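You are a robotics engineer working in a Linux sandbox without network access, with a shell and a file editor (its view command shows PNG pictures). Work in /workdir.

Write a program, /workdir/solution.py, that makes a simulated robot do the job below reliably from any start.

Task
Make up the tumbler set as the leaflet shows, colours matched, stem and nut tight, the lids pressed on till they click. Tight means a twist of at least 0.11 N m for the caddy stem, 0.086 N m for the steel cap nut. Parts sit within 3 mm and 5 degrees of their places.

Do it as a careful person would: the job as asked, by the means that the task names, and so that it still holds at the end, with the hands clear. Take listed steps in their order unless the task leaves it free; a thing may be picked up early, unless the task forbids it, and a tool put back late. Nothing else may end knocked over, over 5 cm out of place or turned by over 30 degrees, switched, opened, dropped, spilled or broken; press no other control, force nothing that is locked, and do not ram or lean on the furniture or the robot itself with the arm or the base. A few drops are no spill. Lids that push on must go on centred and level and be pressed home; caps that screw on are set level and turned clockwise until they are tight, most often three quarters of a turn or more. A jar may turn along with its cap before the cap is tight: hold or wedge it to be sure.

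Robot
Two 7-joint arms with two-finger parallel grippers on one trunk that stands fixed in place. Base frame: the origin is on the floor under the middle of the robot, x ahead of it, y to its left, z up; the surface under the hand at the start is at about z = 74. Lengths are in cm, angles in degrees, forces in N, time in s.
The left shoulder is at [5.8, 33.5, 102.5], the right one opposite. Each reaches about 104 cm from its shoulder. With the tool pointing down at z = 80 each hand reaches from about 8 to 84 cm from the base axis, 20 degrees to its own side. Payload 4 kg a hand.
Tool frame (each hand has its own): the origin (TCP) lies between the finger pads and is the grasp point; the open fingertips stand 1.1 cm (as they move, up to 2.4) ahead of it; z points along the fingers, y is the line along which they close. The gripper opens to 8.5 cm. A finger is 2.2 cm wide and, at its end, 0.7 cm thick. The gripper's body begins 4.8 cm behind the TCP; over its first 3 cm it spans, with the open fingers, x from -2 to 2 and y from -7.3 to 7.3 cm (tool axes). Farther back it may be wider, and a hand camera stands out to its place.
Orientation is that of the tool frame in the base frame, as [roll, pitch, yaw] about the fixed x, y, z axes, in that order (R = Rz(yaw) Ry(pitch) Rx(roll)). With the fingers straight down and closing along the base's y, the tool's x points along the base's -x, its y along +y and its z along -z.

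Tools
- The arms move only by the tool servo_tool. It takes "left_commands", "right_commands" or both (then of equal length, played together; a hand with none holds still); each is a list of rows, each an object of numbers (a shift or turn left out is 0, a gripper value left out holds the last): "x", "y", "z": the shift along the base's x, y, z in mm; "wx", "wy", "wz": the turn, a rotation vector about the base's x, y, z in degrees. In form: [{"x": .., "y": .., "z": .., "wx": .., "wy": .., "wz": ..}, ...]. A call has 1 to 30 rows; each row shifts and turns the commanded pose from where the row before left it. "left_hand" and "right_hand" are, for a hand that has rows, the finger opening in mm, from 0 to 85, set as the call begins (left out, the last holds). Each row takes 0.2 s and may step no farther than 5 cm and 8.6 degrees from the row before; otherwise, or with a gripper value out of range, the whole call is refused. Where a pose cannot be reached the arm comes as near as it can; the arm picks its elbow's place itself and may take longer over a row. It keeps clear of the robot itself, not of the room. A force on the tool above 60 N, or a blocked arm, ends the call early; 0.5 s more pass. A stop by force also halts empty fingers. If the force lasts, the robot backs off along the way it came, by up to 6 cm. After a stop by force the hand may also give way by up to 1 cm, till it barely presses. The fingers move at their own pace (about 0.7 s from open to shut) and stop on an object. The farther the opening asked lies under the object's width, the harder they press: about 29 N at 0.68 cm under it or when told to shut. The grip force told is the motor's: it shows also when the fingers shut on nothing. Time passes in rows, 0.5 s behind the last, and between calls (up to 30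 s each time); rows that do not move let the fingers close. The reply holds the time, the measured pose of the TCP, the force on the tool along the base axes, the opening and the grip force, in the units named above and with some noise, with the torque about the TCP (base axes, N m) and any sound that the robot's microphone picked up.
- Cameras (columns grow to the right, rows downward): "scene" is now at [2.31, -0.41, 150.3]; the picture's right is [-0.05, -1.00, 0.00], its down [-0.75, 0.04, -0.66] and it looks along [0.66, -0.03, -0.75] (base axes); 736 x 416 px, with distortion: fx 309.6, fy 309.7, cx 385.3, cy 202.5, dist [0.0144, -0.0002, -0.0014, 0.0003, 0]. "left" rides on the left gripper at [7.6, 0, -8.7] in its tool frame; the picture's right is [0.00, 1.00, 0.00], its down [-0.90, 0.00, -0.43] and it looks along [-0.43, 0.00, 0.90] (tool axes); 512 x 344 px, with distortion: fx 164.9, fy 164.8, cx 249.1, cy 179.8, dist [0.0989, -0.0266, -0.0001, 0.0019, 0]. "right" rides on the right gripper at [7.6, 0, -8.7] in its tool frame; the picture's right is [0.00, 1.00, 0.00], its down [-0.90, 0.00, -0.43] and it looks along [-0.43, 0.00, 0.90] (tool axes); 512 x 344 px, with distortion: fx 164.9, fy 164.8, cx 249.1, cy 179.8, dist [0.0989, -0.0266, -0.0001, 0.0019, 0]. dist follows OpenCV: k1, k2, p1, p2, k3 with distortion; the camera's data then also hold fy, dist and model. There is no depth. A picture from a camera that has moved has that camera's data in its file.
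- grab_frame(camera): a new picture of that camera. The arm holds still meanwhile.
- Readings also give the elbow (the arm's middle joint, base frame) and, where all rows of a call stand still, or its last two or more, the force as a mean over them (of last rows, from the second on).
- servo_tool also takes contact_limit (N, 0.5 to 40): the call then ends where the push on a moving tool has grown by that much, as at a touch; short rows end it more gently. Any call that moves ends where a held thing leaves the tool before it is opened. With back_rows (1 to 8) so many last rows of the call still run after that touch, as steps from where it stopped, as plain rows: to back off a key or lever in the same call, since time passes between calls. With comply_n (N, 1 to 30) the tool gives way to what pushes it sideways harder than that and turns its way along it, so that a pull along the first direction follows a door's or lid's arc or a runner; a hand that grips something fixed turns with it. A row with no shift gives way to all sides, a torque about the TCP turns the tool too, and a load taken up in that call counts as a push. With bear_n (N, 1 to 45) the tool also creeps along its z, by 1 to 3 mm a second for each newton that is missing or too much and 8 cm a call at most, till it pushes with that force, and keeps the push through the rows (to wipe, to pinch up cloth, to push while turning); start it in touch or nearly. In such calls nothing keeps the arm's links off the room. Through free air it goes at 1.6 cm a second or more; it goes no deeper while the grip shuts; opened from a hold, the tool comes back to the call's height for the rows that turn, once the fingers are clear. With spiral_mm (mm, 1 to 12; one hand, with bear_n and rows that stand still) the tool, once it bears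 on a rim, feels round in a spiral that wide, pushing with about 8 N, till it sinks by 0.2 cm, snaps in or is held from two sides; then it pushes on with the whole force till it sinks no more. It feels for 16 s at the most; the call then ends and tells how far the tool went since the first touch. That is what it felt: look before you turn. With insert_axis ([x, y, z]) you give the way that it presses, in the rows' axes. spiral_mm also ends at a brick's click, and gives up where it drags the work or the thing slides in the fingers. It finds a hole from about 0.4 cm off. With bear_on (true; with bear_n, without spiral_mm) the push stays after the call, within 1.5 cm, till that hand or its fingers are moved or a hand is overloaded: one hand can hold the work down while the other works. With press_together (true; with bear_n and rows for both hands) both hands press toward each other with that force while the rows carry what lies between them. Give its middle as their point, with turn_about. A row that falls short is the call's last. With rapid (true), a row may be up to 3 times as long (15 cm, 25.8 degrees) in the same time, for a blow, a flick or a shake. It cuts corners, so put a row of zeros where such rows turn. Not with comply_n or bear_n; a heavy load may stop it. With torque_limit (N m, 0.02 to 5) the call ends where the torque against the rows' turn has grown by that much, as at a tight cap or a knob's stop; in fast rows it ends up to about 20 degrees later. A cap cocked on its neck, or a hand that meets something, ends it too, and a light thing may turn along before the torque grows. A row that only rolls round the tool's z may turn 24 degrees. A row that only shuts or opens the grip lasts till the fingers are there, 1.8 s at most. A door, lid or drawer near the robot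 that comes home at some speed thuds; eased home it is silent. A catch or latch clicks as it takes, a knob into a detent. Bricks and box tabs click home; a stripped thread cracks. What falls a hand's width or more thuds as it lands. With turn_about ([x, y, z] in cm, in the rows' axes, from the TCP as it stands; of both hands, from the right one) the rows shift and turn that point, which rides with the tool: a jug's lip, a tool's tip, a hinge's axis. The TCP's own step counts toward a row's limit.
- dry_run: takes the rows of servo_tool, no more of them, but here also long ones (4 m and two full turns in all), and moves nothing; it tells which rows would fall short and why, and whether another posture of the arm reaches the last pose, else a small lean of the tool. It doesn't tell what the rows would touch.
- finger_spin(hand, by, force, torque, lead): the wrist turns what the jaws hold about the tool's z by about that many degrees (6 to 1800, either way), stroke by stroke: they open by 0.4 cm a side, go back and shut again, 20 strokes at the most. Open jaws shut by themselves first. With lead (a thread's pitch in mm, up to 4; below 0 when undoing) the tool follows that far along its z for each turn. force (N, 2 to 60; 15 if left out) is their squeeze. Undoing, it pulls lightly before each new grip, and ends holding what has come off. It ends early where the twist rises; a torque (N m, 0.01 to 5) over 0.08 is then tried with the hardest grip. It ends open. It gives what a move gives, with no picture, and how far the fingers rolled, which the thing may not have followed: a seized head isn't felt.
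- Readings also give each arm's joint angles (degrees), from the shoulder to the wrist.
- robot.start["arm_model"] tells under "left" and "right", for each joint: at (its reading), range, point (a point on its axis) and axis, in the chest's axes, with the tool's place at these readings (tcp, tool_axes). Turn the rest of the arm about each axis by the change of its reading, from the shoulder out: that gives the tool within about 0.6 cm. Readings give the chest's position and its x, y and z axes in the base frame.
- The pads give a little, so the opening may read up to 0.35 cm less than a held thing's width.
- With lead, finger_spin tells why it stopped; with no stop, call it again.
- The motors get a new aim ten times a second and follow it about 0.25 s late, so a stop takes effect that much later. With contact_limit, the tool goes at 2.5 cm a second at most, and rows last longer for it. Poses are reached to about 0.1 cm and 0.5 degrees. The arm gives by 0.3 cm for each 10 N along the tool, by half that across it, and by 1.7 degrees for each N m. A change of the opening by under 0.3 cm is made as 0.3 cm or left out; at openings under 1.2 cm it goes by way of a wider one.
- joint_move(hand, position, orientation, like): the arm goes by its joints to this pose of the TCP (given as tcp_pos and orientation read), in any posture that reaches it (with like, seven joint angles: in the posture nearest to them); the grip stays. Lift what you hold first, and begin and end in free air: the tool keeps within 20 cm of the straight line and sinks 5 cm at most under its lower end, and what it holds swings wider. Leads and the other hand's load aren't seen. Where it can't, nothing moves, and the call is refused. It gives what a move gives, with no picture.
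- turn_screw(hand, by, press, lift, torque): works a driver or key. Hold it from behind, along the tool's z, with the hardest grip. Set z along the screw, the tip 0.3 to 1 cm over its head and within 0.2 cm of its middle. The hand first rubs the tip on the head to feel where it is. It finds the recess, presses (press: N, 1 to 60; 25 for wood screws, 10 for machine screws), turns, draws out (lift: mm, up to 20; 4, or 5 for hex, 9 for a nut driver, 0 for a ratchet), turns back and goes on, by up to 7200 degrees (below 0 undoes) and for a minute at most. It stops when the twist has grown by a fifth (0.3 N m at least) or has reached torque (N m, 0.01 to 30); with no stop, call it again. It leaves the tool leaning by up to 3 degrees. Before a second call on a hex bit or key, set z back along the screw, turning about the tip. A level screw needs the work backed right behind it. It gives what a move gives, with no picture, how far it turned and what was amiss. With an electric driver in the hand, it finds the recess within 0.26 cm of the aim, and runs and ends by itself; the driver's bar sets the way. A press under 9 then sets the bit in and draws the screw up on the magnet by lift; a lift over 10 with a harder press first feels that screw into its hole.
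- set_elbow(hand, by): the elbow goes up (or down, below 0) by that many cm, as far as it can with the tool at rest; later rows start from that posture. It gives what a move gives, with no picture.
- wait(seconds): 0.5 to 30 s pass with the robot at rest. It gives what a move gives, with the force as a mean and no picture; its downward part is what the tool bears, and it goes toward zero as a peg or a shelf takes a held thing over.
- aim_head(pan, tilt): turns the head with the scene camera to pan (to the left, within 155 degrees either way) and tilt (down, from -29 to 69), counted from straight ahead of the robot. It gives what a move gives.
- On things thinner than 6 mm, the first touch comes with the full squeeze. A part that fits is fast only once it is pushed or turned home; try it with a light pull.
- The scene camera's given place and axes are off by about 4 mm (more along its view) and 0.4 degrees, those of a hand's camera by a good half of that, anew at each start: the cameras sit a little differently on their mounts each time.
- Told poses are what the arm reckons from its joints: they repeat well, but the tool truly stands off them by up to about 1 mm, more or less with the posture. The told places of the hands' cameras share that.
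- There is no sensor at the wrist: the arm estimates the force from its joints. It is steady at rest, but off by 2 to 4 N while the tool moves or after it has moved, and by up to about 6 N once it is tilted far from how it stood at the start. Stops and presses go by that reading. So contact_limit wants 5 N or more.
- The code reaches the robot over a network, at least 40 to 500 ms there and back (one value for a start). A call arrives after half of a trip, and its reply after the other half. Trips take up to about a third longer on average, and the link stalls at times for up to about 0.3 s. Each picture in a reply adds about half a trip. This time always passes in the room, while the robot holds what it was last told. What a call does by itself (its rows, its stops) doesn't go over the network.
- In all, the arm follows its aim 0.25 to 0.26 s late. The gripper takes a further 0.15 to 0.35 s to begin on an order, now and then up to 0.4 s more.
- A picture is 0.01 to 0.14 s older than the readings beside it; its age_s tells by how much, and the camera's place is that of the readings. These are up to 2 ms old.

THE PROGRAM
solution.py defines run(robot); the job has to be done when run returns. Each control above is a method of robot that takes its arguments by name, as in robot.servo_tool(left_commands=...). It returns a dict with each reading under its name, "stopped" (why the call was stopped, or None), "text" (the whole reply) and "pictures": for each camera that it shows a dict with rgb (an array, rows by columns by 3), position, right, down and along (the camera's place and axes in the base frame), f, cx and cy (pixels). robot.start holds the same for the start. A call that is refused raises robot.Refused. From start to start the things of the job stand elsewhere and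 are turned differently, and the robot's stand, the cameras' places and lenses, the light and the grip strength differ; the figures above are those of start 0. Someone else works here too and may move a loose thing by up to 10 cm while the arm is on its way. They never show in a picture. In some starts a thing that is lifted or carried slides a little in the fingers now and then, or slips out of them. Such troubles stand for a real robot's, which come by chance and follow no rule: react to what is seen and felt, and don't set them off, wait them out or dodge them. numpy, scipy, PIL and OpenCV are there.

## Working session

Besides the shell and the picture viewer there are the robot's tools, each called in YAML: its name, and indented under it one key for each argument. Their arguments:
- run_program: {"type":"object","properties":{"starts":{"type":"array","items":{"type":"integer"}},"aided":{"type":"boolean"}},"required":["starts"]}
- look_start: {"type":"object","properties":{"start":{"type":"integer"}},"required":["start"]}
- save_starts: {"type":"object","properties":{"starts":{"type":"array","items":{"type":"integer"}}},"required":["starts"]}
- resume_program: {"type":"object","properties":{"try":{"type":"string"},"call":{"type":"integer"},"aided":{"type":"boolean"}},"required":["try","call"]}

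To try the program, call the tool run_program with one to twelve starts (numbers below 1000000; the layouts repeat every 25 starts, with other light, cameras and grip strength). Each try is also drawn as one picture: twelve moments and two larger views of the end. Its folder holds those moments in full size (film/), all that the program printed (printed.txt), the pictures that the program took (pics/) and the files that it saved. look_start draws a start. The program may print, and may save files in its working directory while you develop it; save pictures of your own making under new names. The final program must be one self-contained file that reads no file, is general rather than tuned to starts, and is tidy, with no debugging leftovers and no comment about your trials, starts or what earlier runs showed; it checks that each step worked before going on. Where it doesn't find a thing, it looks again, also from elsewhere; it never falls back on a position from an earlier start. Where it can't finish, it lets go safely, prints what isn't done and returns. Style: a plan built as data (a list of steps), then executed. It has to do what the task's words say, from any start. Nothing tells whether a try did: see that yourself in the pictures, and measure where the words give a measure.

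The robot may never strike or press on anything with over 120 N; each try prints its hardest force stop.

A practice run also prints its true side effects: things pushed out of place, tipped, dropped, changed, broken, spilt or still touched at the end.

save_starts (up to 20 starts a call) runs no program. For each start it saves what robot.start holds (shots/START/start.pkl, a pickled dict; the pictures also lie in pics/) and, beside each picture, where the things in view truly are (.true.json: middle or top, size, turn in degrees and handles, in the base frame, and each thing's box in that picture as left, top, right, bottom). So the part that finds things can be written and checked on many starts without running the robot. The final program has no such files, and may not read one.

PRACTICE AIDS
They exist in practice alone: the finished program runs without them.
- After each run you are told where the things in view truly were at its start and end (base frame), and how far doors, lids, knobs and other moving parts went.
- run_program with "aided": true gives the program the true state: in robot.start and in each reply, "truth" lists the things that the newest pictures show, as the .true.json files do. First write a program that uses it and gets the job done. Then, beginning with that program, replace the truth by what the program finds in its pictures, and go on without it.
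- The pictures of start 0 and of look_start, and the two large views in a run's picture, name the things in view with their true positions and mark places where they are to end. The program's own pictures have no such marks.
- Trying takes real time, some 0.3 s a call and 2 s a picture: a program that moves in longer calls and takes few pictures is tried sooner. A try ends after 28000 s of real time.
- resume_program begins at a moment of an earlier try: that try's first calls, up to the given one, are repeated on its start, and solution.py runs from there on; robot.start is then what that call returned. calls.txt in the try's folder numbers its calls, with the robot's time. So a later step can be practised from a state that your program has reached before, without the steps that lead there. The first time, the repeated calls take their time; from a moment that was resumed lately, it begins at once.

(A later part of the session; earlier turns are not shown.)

View /tmp/m.png

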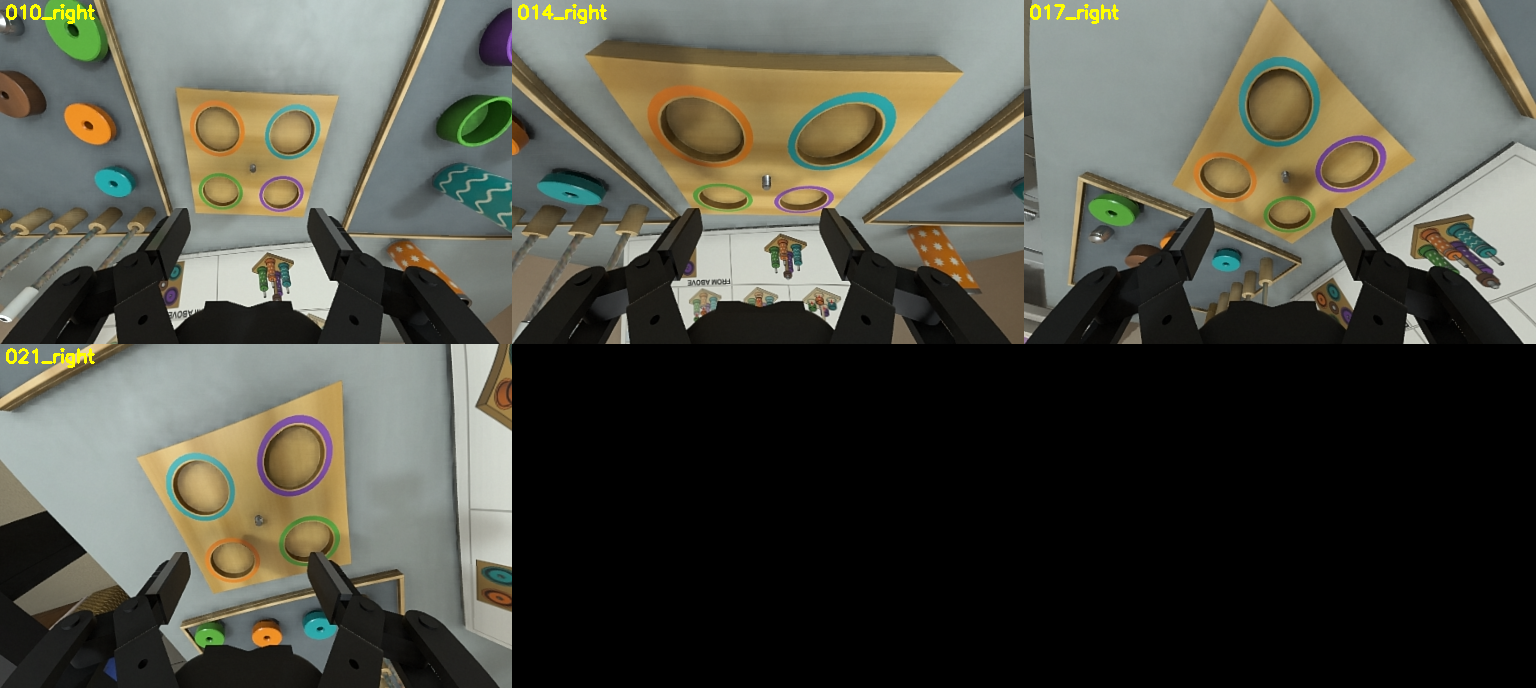

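```bash
cd /workdir; sed -n 1,350p src/20_vision.py
```

```text
# ----------------------------------------------------------------------------------------------
# Pictures
# ----------------------------------------------------------------------------------------------

def cast_of(pixels):
    """The shares of red, green and blue that are usual among those of some pixels that are not dark."""
    lit = np.vstack([pixels[pixels.mean(axis=1) > 45], np.ones(3)])
    return np.median(lit / lit.mean(axis=1, keepdims=True), axis=0)


class View:
    """One picture with its camera. `mount` corrects the told camera pose; `hand` is (tool pose, opening)."""

    def __init__(self, picture, mount=None, hand=None, balance=None):
        self.image = picture["rgb"].astype(np.float32)
        left, _, right = np.linalg.svd(np.array([picture["right"], picture["down"], picture["along"]], float).T)
        self.told = Pose(np.array(picture["position"], float), left @ right)
        self.pose = self.told @ mount if mount else self.told
        self.focal = np.array([picture["f"], picture.get("fy", picture["f"])])
        self.centre = np.array([picture["cx"], picture["cy"]])
        self.lens = np.array(picture.get("dist", np.zeros(5)), float)
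        self.hand = hand
        self.smooth = cv2.GaussianBlur(self.image, (0, 0), 0.7)
        table = self.read(self.smooth, grid(np.arange(46.0, 84), np.arange(-55.0, 50), [TABLE]))
        evened = table / (cast_of(table) if balance is None else balance)
        greys = table[(evened.min(axis=1) > 45) & (np.ptp(evened, axis=1) < 0.3 * evened.max(axis=1))]
        if len(greys) < 20:
            greys = np.full((1, 3), 120.0)
        self.balance = cast_of(greys) if balance is None else balance
        evened = self.smooth / self.balance / np.median(greys)
        evened = np.where(self.smooth > 250, evened.max(axis=2, keepdims=True), evened)  # glare has no colour
        self.hsv = cv2.cvtColor(evened.astype(np.float32), cv2.COLOR_RGB2HSV)
        soft = cv2.GaussianBlur(self.image, (0, 0), 1.0)
        self.slopes = [cv2.Sobel(soft, cv2.CV_32F, 1 - k, k, scale=0.125) for k in (0, 1)]

    @property
    def eye(self):
        return self.pose.pos

    def project(self, points):
        """The pixels of points; those far outside the lens's field land outside the picture."""
        local = self.pose.local(points)
        plane = local[..., :2] / np.maximum(local[..., 2:], 1e-3)
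        x, y = plane[..., 0], plane[..., 1]
        square = np.minimum(x * x + y * y, 3.6)
        k1, k2, p1, p2, k3 = self.lens
        radial = 1 + square * (k1 + square * (k2 + square * k3))
        tangential = np.stack([2 * p1 * x * y + p2 * (square + 2 * x * x),
                               2 * p2 * x * y + p1 * (square + 2 * y * y)], axis=-1)
        bent = plane * radial[..., None] + np.where(square[..., None] < 3.6, tangential, 0)
        return np.clip(bent * self.focal + self.centre, -1e4, 1e4)

    @staticmethod
    def sample(image, pixels, method=cv2.INTER_LINEAR):
        """The image's values at an array of pixels."""
        listed = np.asarray(pixels, np.float32).reshape(-1, 2)
        padded = np.concatenate([listed, np.zeros((1024 - len(listed) % 1024, 2), np.float32)])
        values = cv2.remap(image, padded.reshape(-1, 1024, 2), None, method)
        return values.reshape(-1, *image.shape[2:])[:len(listed)].reshape(pixels.shape[:-1] + image.shape[2:])

    def read(self, image, points):
        return self.sample(image, self.project(points))

    def tint(self, colour):
        """For each pixel, from 0 to 1, how well it has that colour."""
        share = np.ones(self.hsv.shape[:2], np.float32)
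        for channel, ((low, high), ramp) in enumerate(zip(TINTS[colour], (5.0, 0.1, 0.15))):
            value = self.hsv[..., channel]
            share *= np.clip(np.minimum(value - low, high - value) / ramp + 0.5, 0, 1)
        return share

    def contrasts(self):
        """For each dull pixel, by what share it is lighter, and by how much it is paler, than its surroundings."""
        vivid, bright = (np.clip(100 * self.hsv[..., channel], 0, 255).astype(np.uint8) for channel in (1, 2))
        usual_vivid, usual_bright = (cv2.medianBlur(layer, 31).astype(np.float32) for layer in (vivid, bright))
        return (vivid < 45) * (bright - usual_bright) / (usual_bright + 10), (vivid < 45) * (usual_vivid - vivid) / 100

    def highlights(self):
        """For each pixel, from 0 to 1, how white it shines."""
        return np.clip(self.contrasts()[0] / 0.2 - 0.6, 0, 1) * (self.hsv[..., 1] < 0.3)

    def steel(self):
        """Likewise for steel, which mirrors what is round it: it stands out in any way, mostly near a highlight."""
        lighter, paler = self.contrasts()
        near_highlight = cv2.dilate(self.highlights(), np.ones((9, 9)))
        return np.clip(np.maximum(abs(lighter), paler) / 0.12 - 1, 0, 1) * (0.6 + 0.4 * near_highlight)

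    def shows(self, points, others=(), margin=0.15):
        """Which of the points lie in the picture, hidden neither by the gripper nor by the other things."""
        listed = points.reshape(-1, 3)
        pixels = self.project(listed)
        shown = np.all((pixels > 3) & (pixels < np.array(self.image.shape[1::-1]) - 4), axis=1)
        if self.hand:
            tool, width = self.hand
            eye = tool.local(self.eye)
            rays = tool.local(listed) - eye
            rays = np.where(abs(rays) < 1e-6, 1e-6, rays)
            for low, high in hand_boxes(width)[:-3]:
                first, second = (low - 0.08 - eye) / rays, (high + 0.08 - eye) / rays
                enter, leave = np.minimum(first, second).max(axis=1), np.maximum(first, second).min(axis=1)
                shown &= ~((enter < leave) & (enter < 1.05) & (leave > 0))
        for other in others:
            shown &= ~other.blocks(other.pose.local(listed), other.pose.local(self.eye), margin)
        return shown.reshape(points.shape[:-1])

    def unexplained(self, others, margin=0.3):
        """For each pixel, 1 where it shows neither the gripper nor one of the other things."""
        hulls = [hull for other in others for hull in other.hulls(margin)]
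        if self.hand:
            tool, width = self.hand
            hulls += [tool.place(grid(*np.linspace(low - 0.1, high + 0.1, 4).T))
                      for low, high in hand_boxes(width)[:-5]]
        mask = np.ones(self.image.shape[:2], np.float32)
        for hull in hulls:
            hull = hull[self.pose.local(hull)[:, 2] > 1.0]
            if len(hull) > 2:
                cv2.fillConvexPoly(mask, cv2.convexHull(np.rint(self.project(hull)).astype(np.int32)), 0.0)
        return mask

    def depths(self, things):
        """For each pixel, about how far off the nearest of the things is; 0 on the gripper."""
        points = np.concatenate([thing.skin() for thing in things])
        chart = np.full(self.image.shape[:2], 200, np.float32)
        points = points[self.pose.local(points)[:, 2] > 1.0]
        distances, pixels = np.linalg.norm(points - self.eye, axis=1), self.project(points).astype(int).tolist()
        for distance, pixel in sorted(zip(distances, pixels), reverse=True):
            cv2.circle(chart, pixel, int(0.7 * self.focal[0] / distance), distance, -1)
        return np.maximum(chart, 200 * self.unexplained(things, 0.0)) * self.unexplained([])

    def on_table(self):
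        """For each pixel, 1 where it looks at the table in front of the leaflet."""
        along = steps(TABLE_HALF + 10, 2)
        border = np.concatenate([grid([TABLE_FRONT + 0.5], along, [TABLE]),
                                 grid([LEAFLET_FRONT], along[::-1], [TABLE])])
        return cv2.fillPoly(np.zeros(self.image.shape[:2], np.float32), [self.project(border).astype(np.int32)], 1.0)

    def without(self, others):
        """The view, blind to the edges within the other things."""
        view = copy(self)
        view.slopes = [slope * self.unexplained(others)[..., None] for slope in self.slopes]
        return view

    def edges(self, thing, pose, others):
        """The visible outline of a thing: points in its own frame, their pixels and the normals there."""
        points, tangents = thing.outline(pose.local(self.eye))
        shown = self.shows(pose.place(points), others)
        points, tangents = points[shown], tangents[shown]
        pixels = self.project(pose.place(points))
        along = unit(self.project(pose.place(points + 0.01 * tangents)) - pixels)
        return points, pixels, along[:, ::-1] * [1, -1]

    def edge_strength(self, pixels, normals):
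        """From 0 to 1, how strong an edge runs through each pixel, across its normal."""
        across = sum(self.sample(slope, pixels) * normals[..., k:k + 1] for k, slope in enumerate(self.slopes))
        strength = np.linalg.norm(across, axis=-1)
        return strength / (strength + 14.0)

    def trace(self, pixels, normals, reach):
        """The strongest edge within reach of each pixel along its normal: where it is, and a weight for it."""
        offsets = steps(reach + 1.5, 0.25)
        profiles = self.sample(self.image, pixels[:, None] + offsets[:, None] * normals[:, None], cv2.INTER_CUBIC)
        slope = 4 * np.linalg.norm(gaussian_filter1d(profiles, 2.4, axis=1, order=1, mode="nearest"), axis=2)
        before, middle, after = slope[:, :-2], slope[:, 1:-1], slope[:, 2:]
        offsets = offsets[1:-1]
        peaks = (middle > before) & (middle >= after) & (abs(offsets) <= reach)
        merit = peaks * middle * np.exp(-0.5 * (offsets / reach) ** 2)
        best = (np.arange(len(pixels)), merit.argmax(axis=1))
        bend = np.minimum(before[best] - 2 * middle[best] + after[best], -1e-6)
        found = offsets[best[1]] + np.clip(0.125 * (before[best] - after[best]) / bend, -0.25, 0.25)
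        return pixels + found[:, None] * normals, np.clip((middle[best] - 5) / 20, 0, 1) * peaks[best]


# ----------------------------------------------------------------------------------------------
# Measuring things by their edges
# ----------------------------------------------------------------------------------------------

@dataclass
class Freedom:
    """How a pose may change: about a pivot in the thing, by shifts and turns along `axes`, with these spreads."""
    spread: tuple
    axes: np.ndarray = field(default_factory=lambda: np.eye(3))
    pivot: np.ndarray = field(default_factory=lambda: np.zeros(3))

    def apply(self, pose, change):
        rot = turn(self.axes @ change[3:]) @ pose.rot
        return Pose(pose.place(self.pivot) + self.axes @ change[:3] - rot @ self.pivot, rot)


STANDING = Freedom((2, 2, 0.001, 0.001, 0.001, 0.001))
LYING_FLAT = Freedom((2, 2, 0.001, 0.001, 0.001, 10))


@dataclass
class Fit:
    """A measured pose, with the share of the visible outline that lies on edges and how many points that has."""
    pose: Pose
    support: float
    points: int

    @property
    def good(self):
        return self.support > 0.45 and self.points >= 20


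def best_match(views, thing, pose, changes, freedom=STANDING, others=()):
    """Of the given changes to a pose, the pose whose outline lies best on edges, and how well."""
    turns = Rotation.from_rotvec(changes[:, 3:] @ freedom.axes.T, degrees=True).as_matrix()
    total, count = np.zeros(len(changes)), 0
    for view in views:
        points, _, normals = view.edges(thing, pose, others)
        arms = (points - freedom.pivot) @ pose.rot.T
        moved = arms @ turns.transpose(0, 2, 1) + (pose.place(freedom.pivot) + changes[:, :3] @ freedom.axes.T)[:, None]
        total += view.edge_strength(view.project(moved), normals).sum(axis=1)
        count += len(points)
    return freedom.apply(pose, changes[total.argmax()]), total.max() / max(count, 1)


def solve(misfit, weights, values, spread, rounds=4):
    """Robust least squares of misfits in pixels, with values that are expected near zero."""
    for _ in range(rounds):
        now = misfit(values)
        slopes = np.stack([(misfit(values + 1e-3 * step) - now) / 1e-3 for step in np.eye(len(values))], axis=1)
        trust = weights / (1 + (now / 0.5) ** 2)
        values = values - np.linalg.solve(slopes.T @ (slopes * trust[:, None]) + np.diag(spread ** -2.0),
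                                          slopes.T @ (now * trust) + values / spread ** 2)
    return values


class Tracing:
    """The edges that were found near a thing's outline in each of some views, at a pose for each."""

    def __init__(self, views, poses, thing, others, reach):
        self.views, self.outlines, weights = views, [], []
        for view, pose in zip(views, poses):
            points, pixels, normals = view.edges(thing, pose, others)
            found, weight = view.trace(pixels, normals, reach)
            self.outlines.append((points, found, normals))
            weights.append(weight)
        self.weights = np.concatenate(weights)

    def misfit(self, pose):
        return np.concatenate([np.sum((view.project(pose.place(points)) - found) * normals, axis=1)
                               for view, (points, found, normals) in zip(self.views, self.outlines)])

    def fit(self, pose):
        on_edges = (abs(self.misfit(pose)) < 0.8) & (self.weights > 0.1)
        return Fit(pose, float(on_edges.sum() / max(len(on_edges), 1)), len(on_edges))


def measure(views, thing, start, freedom=STANDING, others=(), search=0.0):
    """Fit a thing's outline to the edges in the views, starting within `search` of a pose."""
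    if search:
        near = steps(search, max(0.08, search / 12))
        start = best_match(views, thing, start, grid(near, near, [0], [0], [0], [0]), STANDING, others)[0]
    values = np.zeros(6)
    for reach in (2.5, 1.5, 1.25):
        tracing = Tracing(views, [freedom.apply(start, values)] * len(views), thing, others, reach)
        values = solve(lambda trial: tracing.misfit(freedom.apply(start, trial)), tracing.weights, values,
                       np.array(freedom.spread, float))
    return tracing.fit(freedom.apply(start, values))


def measure_mount(views, caddy):
    """Fit the caddy's pose together with the mount of the camera that took the views, which they take on."""
    def pose_for(values):
        for view in views:
            view.pose = view.told @ Pose(values[6:9], turn(values[9:]))
        return LYING_FLAT.apply(caddy.pose, values[:6])

    def pose_in(view):
        pose = caddy.pose
        for shift, step, lift, swing in ((2.4, 0.2, steps(1.2, 0.3), [0]), (0.4, 0.1, steps(0.4, 0.2), steps(3, 1))):
            near = steps(shift, step)
            pose = best_match([view], caddy, pose, grid(near, near, lift, [0], [0], swing))[0]
        return measure([view], caddy, pose, Freedom((2, 2, 0.5, 0.5, 0.5, 10))).pose

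    poses = [pose_in(view) for view in views]
    values, spread = np.zeros(12), np.array((2, 2, 0.05, 0.05, 0.05, 10) + (0.3, 0.3, 0.5) + (0.4,) * 3)
    for _ in range(3):
        tracing = Tracing(views, poses, caddy, (), 1.5)
        values = solve(lambda trial: tracing.misfit(pose_for(trial)), tracing.weights, values, spread, 8)
        poses = [pose_for(values)] * len(views)
    return tracing.fit(poses[0])


# ----------------------------------------------------------------------------------------------
# Finding things by their colour and size
# ----------------------------------------------------------------------------------------------

WORK_AREA = (np.arange(44.0, 88.0, 0.4), np.arange(-70.0, 62.0, 0.4))


def from_above(view, layer, height):
    """A map of the work area at a height, read from a layer of the picture."""
    return view.read(layer.astype(np.float32), grid(*WORK_AREA, [height])).reshape(len(WORK_AREA[0]), -1)


def find_square(chart, inside, outside, height, yaws):
    """The level pose at which the chart is high at the inside points and low at the outside points, and its score."""
    size = int(np.linalg.norm(outside, axis=1).max() / 0.4) + 2
    best = (None, 0.0)
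    for yaw in yaws:
        kernel = np.zeros((2 * size + 1, 2 * size + 1), np.float32)
        for points, sign in ((inside, 1.0), (outside, -1.0)):
            cells = np.rint((points @ turn(UP * yaw).T)[:, :2] / 0.4).astype(int) + size
            np.add.at(kernel, tuple(cells.T), sign / len(points))
        score = cv2.filter2D(chart, -1, kernel, borderType=cv2.BORDER_CONSTANT)
        row, column = np.unravel_index(score.argmax(), score.shape)
        if score.max() > best[1]:
            best = (Pose(np.array([WORK_AREA[0][row], WORK_AREA[1][column], height]), turn(UP * yaw)), score.max())
    return best


def find_caddy(view):
    """The caddy, or None."""
    wood = from_above(view, np.maximum(view.tint("wood"), view.tint("orange")), CADDY_TOP)
    pose, score = find_square(wood, square_outline([8.0, 8.0], 0.2), square_outline([10.0, 9.4], 0.2), CADDY_TOP,
                              steps(44, 2))
    if score < 0.4:
        return None
    caddy = Caddy(pose)
    near = steps(1.4, 0.2)
    pose = best_match([view], caddy, pose, grid(near, near, [0], [0], [0], steps(4, 2)))[0]
    caddy.pose = measure([view], caddy, pose, LYING_FLAT).pose
    return caddy


def ring_colours(view, caddy):
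    """The colour of each well's ring: the four colours dealt out so that they suit the picture best."""
    shades = np.array([np.median(view.read(view.image, caddy.pose.place(well + 2.92 * ring(36))), axis=0)
                       for well in WELLS]) / view.balance
    shades = np.log(shades / shades.mean(axis=1, keepdims=True))
    looks = {"purple": (0.2, -0.8, 0.6), "green": (-0.1, 0.7, -0.6), "orange": (0.7, 0.0, -0.7),
             "teal": (-0.8, 0.3, 0.5)}
    return max(permutations(COLOURS), key=lambda order: np.sum(shades * [looks[colour] for colour in order]))


def find_tray(view, caddy, outward):
    """The pose of the tray to the left (1) or right (-1) of the caddy, known by its thin wooden rim, or None."""
    red, _, blue = (view.smooth / view.balance).transpose(2, 0, 1)
    warmth = from_above(view, (red - blue) / (red + blue + 20), TRAY_RIM)
    lines = np.clip(cv2.morphologyEx(warmth, cv2.MORPH_TOPHAT, np.ones((5, 5))) / 0.1, 0, 1)
    lines *= from_above(view, view.unexplained([caddy]), TRAY_RIM) * (outward * (WORK_AREA[1] - caddy.pose.pos[1]) > 0)
    outside = np.concatenate([square_outline(TRAY_HALF + gap, 0.2) for gap in (-1.4, 1.4)])
    pose, score = find_square(lines.astype(np.float32), square_outline(TRAY_HALF, 0.2), outside, TRAY_RIM, steps(20, 1))
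    return pose if score > 0.25 else None


def floor_at(places, trays):
    """The height of the tray or table under each place."""
```

```bash
cd /workdir; sed -n 1,330p src/60_job.py; sed -n 1,65p src/50_bench.py; sed -n 160,180p src/50_bench.py
```

```text
# ----------------------------------------------------------------------------------------------
# How the parts are handled
# ----------------------------------------------------------------------------------------------

@dataclass(frozen=True)
class Fitting:
    """How a kind of part is held and where it goes.

    The jaws take it by `diameter`, or by up to `give` less, between the heights `lowest` and `top`, with one of the
    `leans`. When fitted, its foot is `seat` above the caddy's top, having gone `depth` into or over the part of the
    kind `base`. Until it is screwed or pressed home, it stands `proud` of its seat.
    """
    diameter: float
    lowest: float
    top: float
    leans: tuple
    seat: float
    depth: float
    base: str = None
    proud: float = 0.0
    give: float = 0.0

    def hold_at(self, height, bite, lean):
        """The part's pose in the tool frame when the fingertips go `bite` past a height on its axis."""
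        return Stance.aimed(UP * height, tip_reach(self.diameter) - bite, 0, lean).pose.inverse()

    def hold(self, lean):
        """The usual hold at a lean."""
        tips = self.lowest + 1.1 * abs(math.sin(math.radians(lean)))
        bite = min(1.5, (self.top - tips) / 2 / math.cos(math.radians(lean)))
        return self.hold_at(tips + bite * math.cos(math.radians(lean)), bite, lean)

    def odd_holds(self, part):
        """For each lean and height, the holds that get enough of the part between the pads, as (worth, hold)."""
        ends = [z for radius, *ends in part.shape.sections if radius > part.shape.radius - 0.25 for z in ends]
        bottom, top, tip = min(ends), max(ends), tip_reach(self.diameter)
        core, skin = UP * np.arange(bottom + 0.05, top, 0.1)[:, None], replace(part, pose=Pose(np.zeros(3))).skin()
        levels = [(bottom + top) / 2 + steps(1, 0.33)] if top - bottom < 3 else np.arange(top - 1.8, 1.5, -2.7)[:, None]
        for lean, heights in product(steps(180 if part.pose.tilt > 110 else 130, 10), levels):
            holds = []
            for height, bite in grid(heights, BITES):
                hold = self.hold_at(height, bite, lean)
                along, _, ahead = hold.place(core).T
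                pinched = (abs(along) < 1.0) & (ahead < tip - 0.15) & (ahead > tip - 3)
                if (pinched.sum() > 3 and hold.place(skin)[:, 2].min() > -4.3
                        and any(clears(part, hold, sign * part.pose.tilt) for sign in (1, -1))):
                    firm = min(0.1 * pinched.sum(), 1.6) + 0.6 * min(tip - ahead[pinched].mean(), 1.3)
                    holds.append((firm - 0.3 * abs(along[pinched].mean()) - abs(lean) / 60
                                  - abs(height - (bottom + top) / 2) / 15, hold))
            yield sorted(holds, key=lambda entry: -entry[0])

    def serves(self, hold):
        """Whether a hold is fit for putting the part in: it leans about as usual and leaves the foot free."""
        lowest = hold.local(hand_corners(self.diameter)[:8])[:, 2].min()
        return (min(self.leans) - 14 < lean_of(hold) < max(self.leans) + 8
                and lowest > min(self.lowest, self.depth) - 0.3)


FITTINGS = {
    "stem": Fitting(1.8, 11.7, 15.0, (0, 8, 15, 25), -0.1, 1.2, proud=0.5),
    "grip": Fitting(4.4, 0.3, 1.8, (0, 10, 20), 14.9, 2.9, "stem"),
    "nut": Fitting(1.94, 0.4, 1.3, (0,), 16.7, 1.1, "stem", proud=0.6),
    "boot": Fitting(5.0, 1.2, 2.6, (12, 18, 24), -1.0, 1.0, give=1.6),
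    "tumbler": Fitting(4.2, 6.5, 9.5, (10, 18, 26, 0), -0.6, 2.2, "boot"),
    "lid": Fitting(4.4, 0.65, 1.7, (0, 8, 15, 22), 8.2, 0.7, "tumbler", proud=0.1),
    "straw": Fitting(1.2, 11.0, 14.2, (20, 10, 30, 0, -10, 40, 55), -0.1, 10.0, "lid", give=0.4),
}
BITES = (1.3, 0.9, 0.45, 0.2, -0.1, -0.35, -0.6)
THREADS = {"stem": (0.125, 1330), "nut": (0.1, 2030)}  # pitch, and the degrees for which the thread surely runs free
SCREW_PRESS = 8.0
STROKE, LONG_STEP, SHORT_STEP = 270.0, 90.0, 16.0
CUP_PRESSES, LID_TOUCHES, LID_PRESSES = (12, 20), (5, 8, 12), (20, 30, 38, 45)
PRESSING_WIDTH = 1.3
# Where else to aim after a miss, along and across the pads.
MISSES = ((0, 0), (0, 0), (-0.15, 0), (0.15, 0), (0, 0.15), (0, -0.15), (-0.33, 0), (0, 0), (0.33, 0),
          (-0.25, 0.17), (-0.25, -0.17), (0.25, 0.17), (0.25, -0.17), (-0.5, 0), (0.5, 0))
SLACK, TIGHT_SLACK = 1.8, 1.0
LIFT = 4.0
DRAGS, DRAG_PRESS = (5.0, 3.0, 1.8), 6.0
HOVER = 1.5
CLEAR_HEIGHT = 90.0
ELBOW_ROOM = 14.0
PARKED = (42.0, 52.0, 104.0)
PARKED_JOINTS = (-75, 34, -79, 89, 33, 84, 130)
USUAL_ROLL = 130.0
WORKING_X = 58.0
CALIBRATION_VIEWS = ((12, 0, 5), (5, 0, 30), (7, 55, 10), (7, 110, 0))


def reaches(room, arm, stances, width, rise, target, roll=USUAL_ROLL):
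    """Those of the stances to which a hand can come down by `rise`, as (merit, stance), the best first.

    A good one has room round the hand and within its reach, shows the target to the camera, and is near the `roll`.
    """
    found = []
    for stance in stances:
        if abs(stance.lean) > 85 or abs(stance.bank) > 31:
            continue
        ease = min(arm.chain.ease(stance), arm.chain.ease(stance.raised(rise + 1)))
        if ease > 0 and abs(arm.chain.roll(stance)) < 162:
            gaps = np.array([room.hand_gap(stance.raised(height), width) for height in np.linspace(0, rise, 4)])
            gap, above_floor = gaps.min(axis=0)
            if gap > 0.3 and above_floor > 0.12:
                sight = room.in_sight(target + 2 * ring(8), stance.raised(rise).pose.place(arm.seat.pos))
                strain = abs(arm.chain.roll(stance) - roll) / 700 + abs(stance.bank) / 30
                strain += sum(stance.raised(rise).apart(bump) < 5 for bump in arm.bumps)
                found.append((min(gap, 1.6) + 0.15 * min(ease, 4) + sight - strain, stance))
    return sorted(found, key=lambda entry: -entry[0])


def pressing_stances(point, width, leans):
    """Stances all round that have the fingertips on a point; their lower edge, if the hand leans."""
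    stances = [Stance.aimed(point, tip_reach(width), azimuth, lean) for lean in leans for azimuth in range(0, 360, 10)]
    return [stance.shifted(-1.1 * np.sign(stance.lean) * stance.pose.rot[:, 0]) for stance in stances]


def opening(part):
    """How wide the jaws come for a part: narrowly if it has been studied, since it may lie close to something."""
    return FITTINGS[part.kind].diameter + (TIGHT_SLACK if part.studied else SLACK)


def clears(part, hold, tilt):
    """Whether the hand stays off a level surface on which the held part rests at a tilt."""
    stance = Stance.holding(hold, part.shape.resting(np.zeros(3), 0, tilt), 0)
    return abs(stance.lean) < 75 and stance.pose.place(hand_corners(FITTINGS[part.kind].diameter))[:, 2].min() > 0.08


def resting_sides(part):
    """The sides on which a part may be set down, the most useful first."""
    return ("side", "foot") if part.kind == "straw" else ("foot", "side", "head")


def landing_tilts(part, hold, side):
    """The tilts from which a held part drops onto its foot, side or head, chosen to spare the hand a steep lean.

    A slender part is set down squarely, and on its foot only if the camera sees its length.
    """
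    lean, middle, slender = abs(lean_of(hold)), part.shape.height / 2, part.shape.slender
    tipping = max(math.degrees(math.atan2(radius, middle - bottom))
                  for radius, bottom, _ in part.shape.sections if bottom < middle)
    if side == "foot" and slender:
        tilts = [0.0] if lean_of(hold) > -25 else []
    elif side == "foot":
        tilts = sorted({np.clip(lean - 32, 0, share * tipping) for share in (0.45, 0.85)})
    elif side == "side":
        tilts = [part.shape.lying if slender else np.clip(lean - 50, 75, 105)] if lean > (35 if slender else 65) else []
    else:
        tilts = [180.0] if lean > 145 else []
    return [-math.copysign(tilt, lean_of(hold)) for tilt in tilts]


class Job:
    def __init__(self, robot):
        self.link = Link(robot)
        self.arms = [Arm(self.link, side) for side in ("left", "right")]
        self.bench = Bench()

    # -- moving about

    def way(self, arm, choices, rise):
        """The corners of a free way to `rise` above the first of the stances that a hand can get to, or None."""
        room, goals = self.bench.room(arm.load), [stance.raised(rise) for stance in choices]
        goals = [goal for goal in goals
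                 if arm.chain.ease(goal) > 0 and abs(arm.chain.roll(goal)) < 166 and room.gap(arm.hand, goal) > 0.05]
        return next(filter(None, (room.route(arm.hand, Stance.of(arm.aim), goal) for goal in goals[:4])), None)

    def go(self, arm, choices, rise=0.0):
        """Take a hand to `rise` above the first of the stances that it can get to; returns that stance."""
        for other in self.arms:
            if other is not arm or other.flipped and not other.load:
                self.park(other)
        corners = self.way(arm, choices, rise)
        LOG("route", arm.side, corners and [c.values.round().astype(int).tolist() for c in corners])
        if corners is None:
            raise Trouble(f"the {arm.side} hand finds no free way")
        arm.sweep(corners)
        arm.settle(corners[-1], within=0.3)
        return arm.near_turn(corners[-1].raised(-rise))

    def park(self, arm):
        """Take a hand aside, out of the other's way and the scene camera's view, and into its usual posture."""
        def follow_route(goal):
            corners = self.bench.room(arm.load).route(arm.hand, Stance.of(arm.aim), goal)
            if corners:
                arm.sweep(corners)

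        parked = Stance(np.array(PARKED) * [1, arm.chain.outward, 1], 180 + 45 * arm.chain.outward, 0)
        if arm.flipped and arm.pose.pos[2] < 99:
            follow_route(replace(arm.stance, pos=np.r_[arm.pose.pos[:2] - [3, 0], PARKED[2]], lean=0, bank=0))
        elif not arm.flipped and np.linalg.norm(arm.pose.pos - parked.pos) > 3:
            follow_route(parked)
        if arm.flipped or np.linalg.norm(arm.pose.pos - parked.pos) > 3:
            if arm.pose.pos[2] < 99:
                raise Trouble(f"the {arm.side} hand finds no way aside")
            arm.swing_to(parked, PARKED_JOINTS)

    def set_jaws(self, arm, widths, stance):
        """Set an empty hand to the first of some openings for which there is room, both here and at a stance."""
        room = self.bench.room()
        for width in widths:
            if all(min(room.hand_gap(at, width)) > 0.25 for at in (arm.stance, stance)):
                return arm.jaws(width)

    def nearest_arm(self, place):
        return min(self.arms, key=lambda arm: flat(arm.pose.pos - place))

    def arm_for(self, place):
        """The arm that holds something, else the one on whose side a place is."""
        return min(self.arms, key=lambda arm: (not arm.load, flat(arm.chain.shoulder - place)))

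    # -- looking over the table

    def scene_view(self):
        for arm in self.arms:
            self.park(arm)
        return View(self.link.picture("scene"))

    def survey(self):
        """Take in the whole table from the head."""
        bench = self.bench = Bench()
        view = self.scene_view()
        caddy = find_caddy(view)
        if caddy is None:
            raise Trouble("the caddy is not to be seen")
        bench.caddy.pose = caddy.pose
        bench.caddy.colours = ring_colours(view, bench.caddy)
        for arm in self.arms:
            tray = find_tray(view, bench.caddy, arm.chain.outward)
            if tray:
                bench.trays[arm.side] = tray
        bench.place_holders(view)
        bench.search(view)
        bench.fill_stands()

    def calibrate(self, arm):
        """Find how the hand's camera sits on its mount, from several views of the caddy's rings."""
        caddy, views = self.bench.caddy, []
        inward = unit((arm.chain.shoulder - caddy.pose.pos) * [1, 1, 0])
        for height, swing, lean in CALIBRATION_VIEWS:
            self.go(arm, [Stance(caddy.pose.pos + back * inward + UP * height, 180 + arm.chain.outward * swing, lean)
                          for back in (2, 5, 8, 11)])
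            views.append(arm.look())
        fit = measure_mount(views, caddy)
        LOG("calibrate", arm.side, fit.pose.pos - caddy.pose.pos, round(fit.support, 2))
        if fit.support < 0.8:
            raise Trouble("the caddy's rings are not where they were seen")
        arm.mount, arm.balance = views[0].told.inverse() @ views[0].pose, views[0].balance
        return Pose(np.r_[fit.pose.pos[:2], CADDY_TOP], turn(UP * fit.pose.yaw))

    def look_down(self, arm, y):
        """A view of the table from high above a place along it."""
        self.go(arm, [Stance(np.array([x, y + aside * arm.chain.outward, 100.0]), 180 + 15 * arm.chain.outward, 12)
                      for aside, x in grid([0, 8, 16], [63, 58, 53])])
        return arm.look()

    def look_over(self, arm):
        """Look down on an arm's side of the table and place what stands there."""
        bench = self.bench
        tray = bench.trays.get(arm.side)
        middle = tray.pos[1] if tray else bench.caddy.pose.pos[1] + 28 * arm.chain.outward
        view = self.look_down(arm, middle)
        tray = find_tray(view, bench.caddy, arm.chain.outward)
        if tray:
            bench.trays[arm.side] = tray
            bench.place_holders(view)
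        for part in bench.loose():
            if part.kind not in ("straw", "pin") and not part.studied and abs(part.pose.pos[1] - middle) < 30:
                bench.sighted(view, bench.identify(view, part), 1.8)
        bench.note_moves(view)
        bench.search(view)
        return view

    def get_bearings(self):
        """Find the kit, calibrate the hand cameras on it, and draw the caddy near."""
        left, right = self.arms
        self.survey()
        bench, pose = self.bench, self.calibrate(right)
        shift = pose.pos - bench.caddy.pose.pos
        for part in bench.loose():
            part.pose = part.pose.shifted(shift)
        bench.trays = {side: tray.shifted(shift) for side, tray in bench.trays.items()}
        bench.caddy.pose = pose
        view = self.look_over(right)
        bench.fill_stands()
        bench.part("nut").pose = bench.glinting(view)
        self.draw_caddy_near(right)
        self.calibrate(left)
        self.look_over(left)
        LOG("missing", [part.name for part in bench.parts if part.pose is None])

    def check_caddy(self, arm):
        view = arm.look()
        if not self.bench.caddy_sighted(view):
            raise Trouble("the caddy is not where it was")
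        return view

    def draw_caddy_near(self, arm):
        """Pinch the wood between the near wells and slide the caddy to where the hands reach over it upright."""
        caddy = self.bench.caddy

        def pinch():
            return Stance.aimed(caddy.pose.place([-4.4, 0, -0.7]), tip_reach(4.1), 180 + caddy.pose.yaw, lean)

        if caddy.pose.pos[0] < WORKING_X + 1.5:
            return
        lean = 20 if caddy.parts else 0
        arm.jaws(5.3)
        self.go(arm, [pinch()], LIFT)
        self.check_caddy(arm)
        stance, shift = pinch(), np.array([WORKING_X - caddy.pose.pos[0], 0, 0])
        arm.settle(stance.raised(1.5), 0.15)
        arm.glide(stance, 0.5, contact_limit=8)
        arm.jaws(3.3)
        arm.glide(stance.shifted(shift), 0.8)
        arm.jaws(5.3)
        caddy.move_to(caddy.pose.shifted(shift))
        arm.settle(stance.shifted(shift).raised(5), 0.3)
        self.check_caddy(arm)

    # -- finding what has gone from its place

    def lookouts(self, part):
        """Views of the table: from above where a part was last seen or the caddy, over each side, and from the head."""
        place = self.bench.caddy.pose.pos if part.last_seen is None else part.last_seen
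        yield self.look_down(self.arm_for(place), place[1])
        for arm in self.arms:
            yield self.look_over(arm)
        yield self.scene_view()


# ----------------------------------------------------------------------------------------------
# What is known of the table
# ----------------------------------------------------------------------------------------------

class Bench:
    """The caddy, the trays and the parts, where they were last seen; a part that is not found has no pose."""

    def __init__(self):
        self.caddy, self.trays = Caddy(None), {}
        self.parts = [Part(kind, colour) for kind in ("tumbler", "boot", "lid") for colour in COLOURS]
        self.parts += [Part("stem", "wood"), Part("grip", "brown")] + [Part("holder", "wood") for _ in COLOURS]
        self.parts += [Part("straw", "steel") for _ in COLOURS] + [Part("nut", "steel"), Part("pin", "steel")]

    def of_kind(self, kind):
        return [part for part in self.parts if part.kind == kind]

    def part(self, kind, colour=None):
        return next(part for part in self.of_kind(kind) if colour in (None, part.colour))

    def things(self, *but):
        return [thing for thing in [self.caddy] + self.parts if thing.pose is not None and thing not in but]

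    def loose(self, *but):
        """The parts that stand or lie about."""
        return self.things(self.caddy, *self.caddy.parts, *but)

    def lost(self):
        return [part for part in self.parts if part.pose is None and part.last_seen is not None]

    def coloured(self):
        """Everything that accounts for some colour in a picture."""
        rims = [Band("wood", tray.place(square_outline(TRAY_HALF, 0.8)), TRAY_RIM - TABLE)
                for tray in self.trays.values()]
        return self.things() + self.caddy.bands + rims

    def room(self, *but):
        return Room(self.things(*but), list(self.trays.values()), self.caddy)

    def fill_stands(self):
        """As the kit comes, a straw stands in each holder and the stem on a pin."""
        for straw, holder in zip(self.of_kind("straw"), self.of_kind("holder")):
            straw.pose = holder.pose
        self.part("pin").pose = self.part("stem").pose

    def place_holders(self, view):
        """Put the row of holders on the tray where most of it shows; the straws that stand in them go along."""
        holders, trays = self.of_kind("holder"), list(self.trays.values())
        straws = [straw for straw in self.loose() if straw.kind == "straw"]
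        others = self.things(*holders, *straws)
        for places in (tray.place(HOLDER_ROW) for tray in trays):
            scores = [spot(view, holders[0], trays, others, place)[1] for place in places]
            LOG("holders", places[0], np.array(scores))
            if sum(score > 0.55 for score in scores) >= 2:
                stands = [(straw, holder) for straw, holder in product(straws, holders)
                          if holder.pose and flat(straw.pose.pos - holder.pose.pos) < 1 and straw.pose.tilt < 15]
                for holder, place in zip(holders, places):
                    holder.pose = Pose(place)
                for straw, holder in stands:
                    straw.pose = holder.pose

    def search(self, view):
        """Look anywhere in a view for the coloured parts that have not been seen yet."""
        unseen = [part for part in self.parts if part.pose is None and part.last_seen is None and part.colour in TINTS]
                    if part.colour in COLOURS and flat(part.pose.pos - view.eye) < 20:
                        part.lose()

    def caddy_sighted(self, view):
        """Whether the caddy, with what is fitted to it, shows at or near its place; if so it is measured anew."""
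        caddy, others = self.caddy, self.loose()
        for shift, step, swing in ((0.3, 0.1, 2), (1.8, 0.2, 24)):
            near = steps(shift, step)
            changes = grid(near, near, [0], [0], [0], steps(swing, 2))
            rough = best_match([view], caddy, caddy.pose, changes, others=others)[0]
            fit = measure([view], caddy, rough, LYING_FLAT, others)
            LOG("caddy", len(caddy.parts), fit.pose.pos - caddy.pose.pos, round(fit.pose.yaw, 1), round(fit.support, 2), fit.points, low=fit.support < 0.7)
            needed = np.interp(len(caddy.parts), [3, 4, 10], [0.75, 0.6, 0.5])
            caddy.missed = not (fit.support > needed and fit.points > 40)
            if not caddy.missed:
                caddy.move_to(fit.pose)
                break
        return not caddy.missed

    def knocked_out(self, view, part):
        """Whether a fitted part's colour and outline are gone while the caddy is in its place; if so it is lost."""
```

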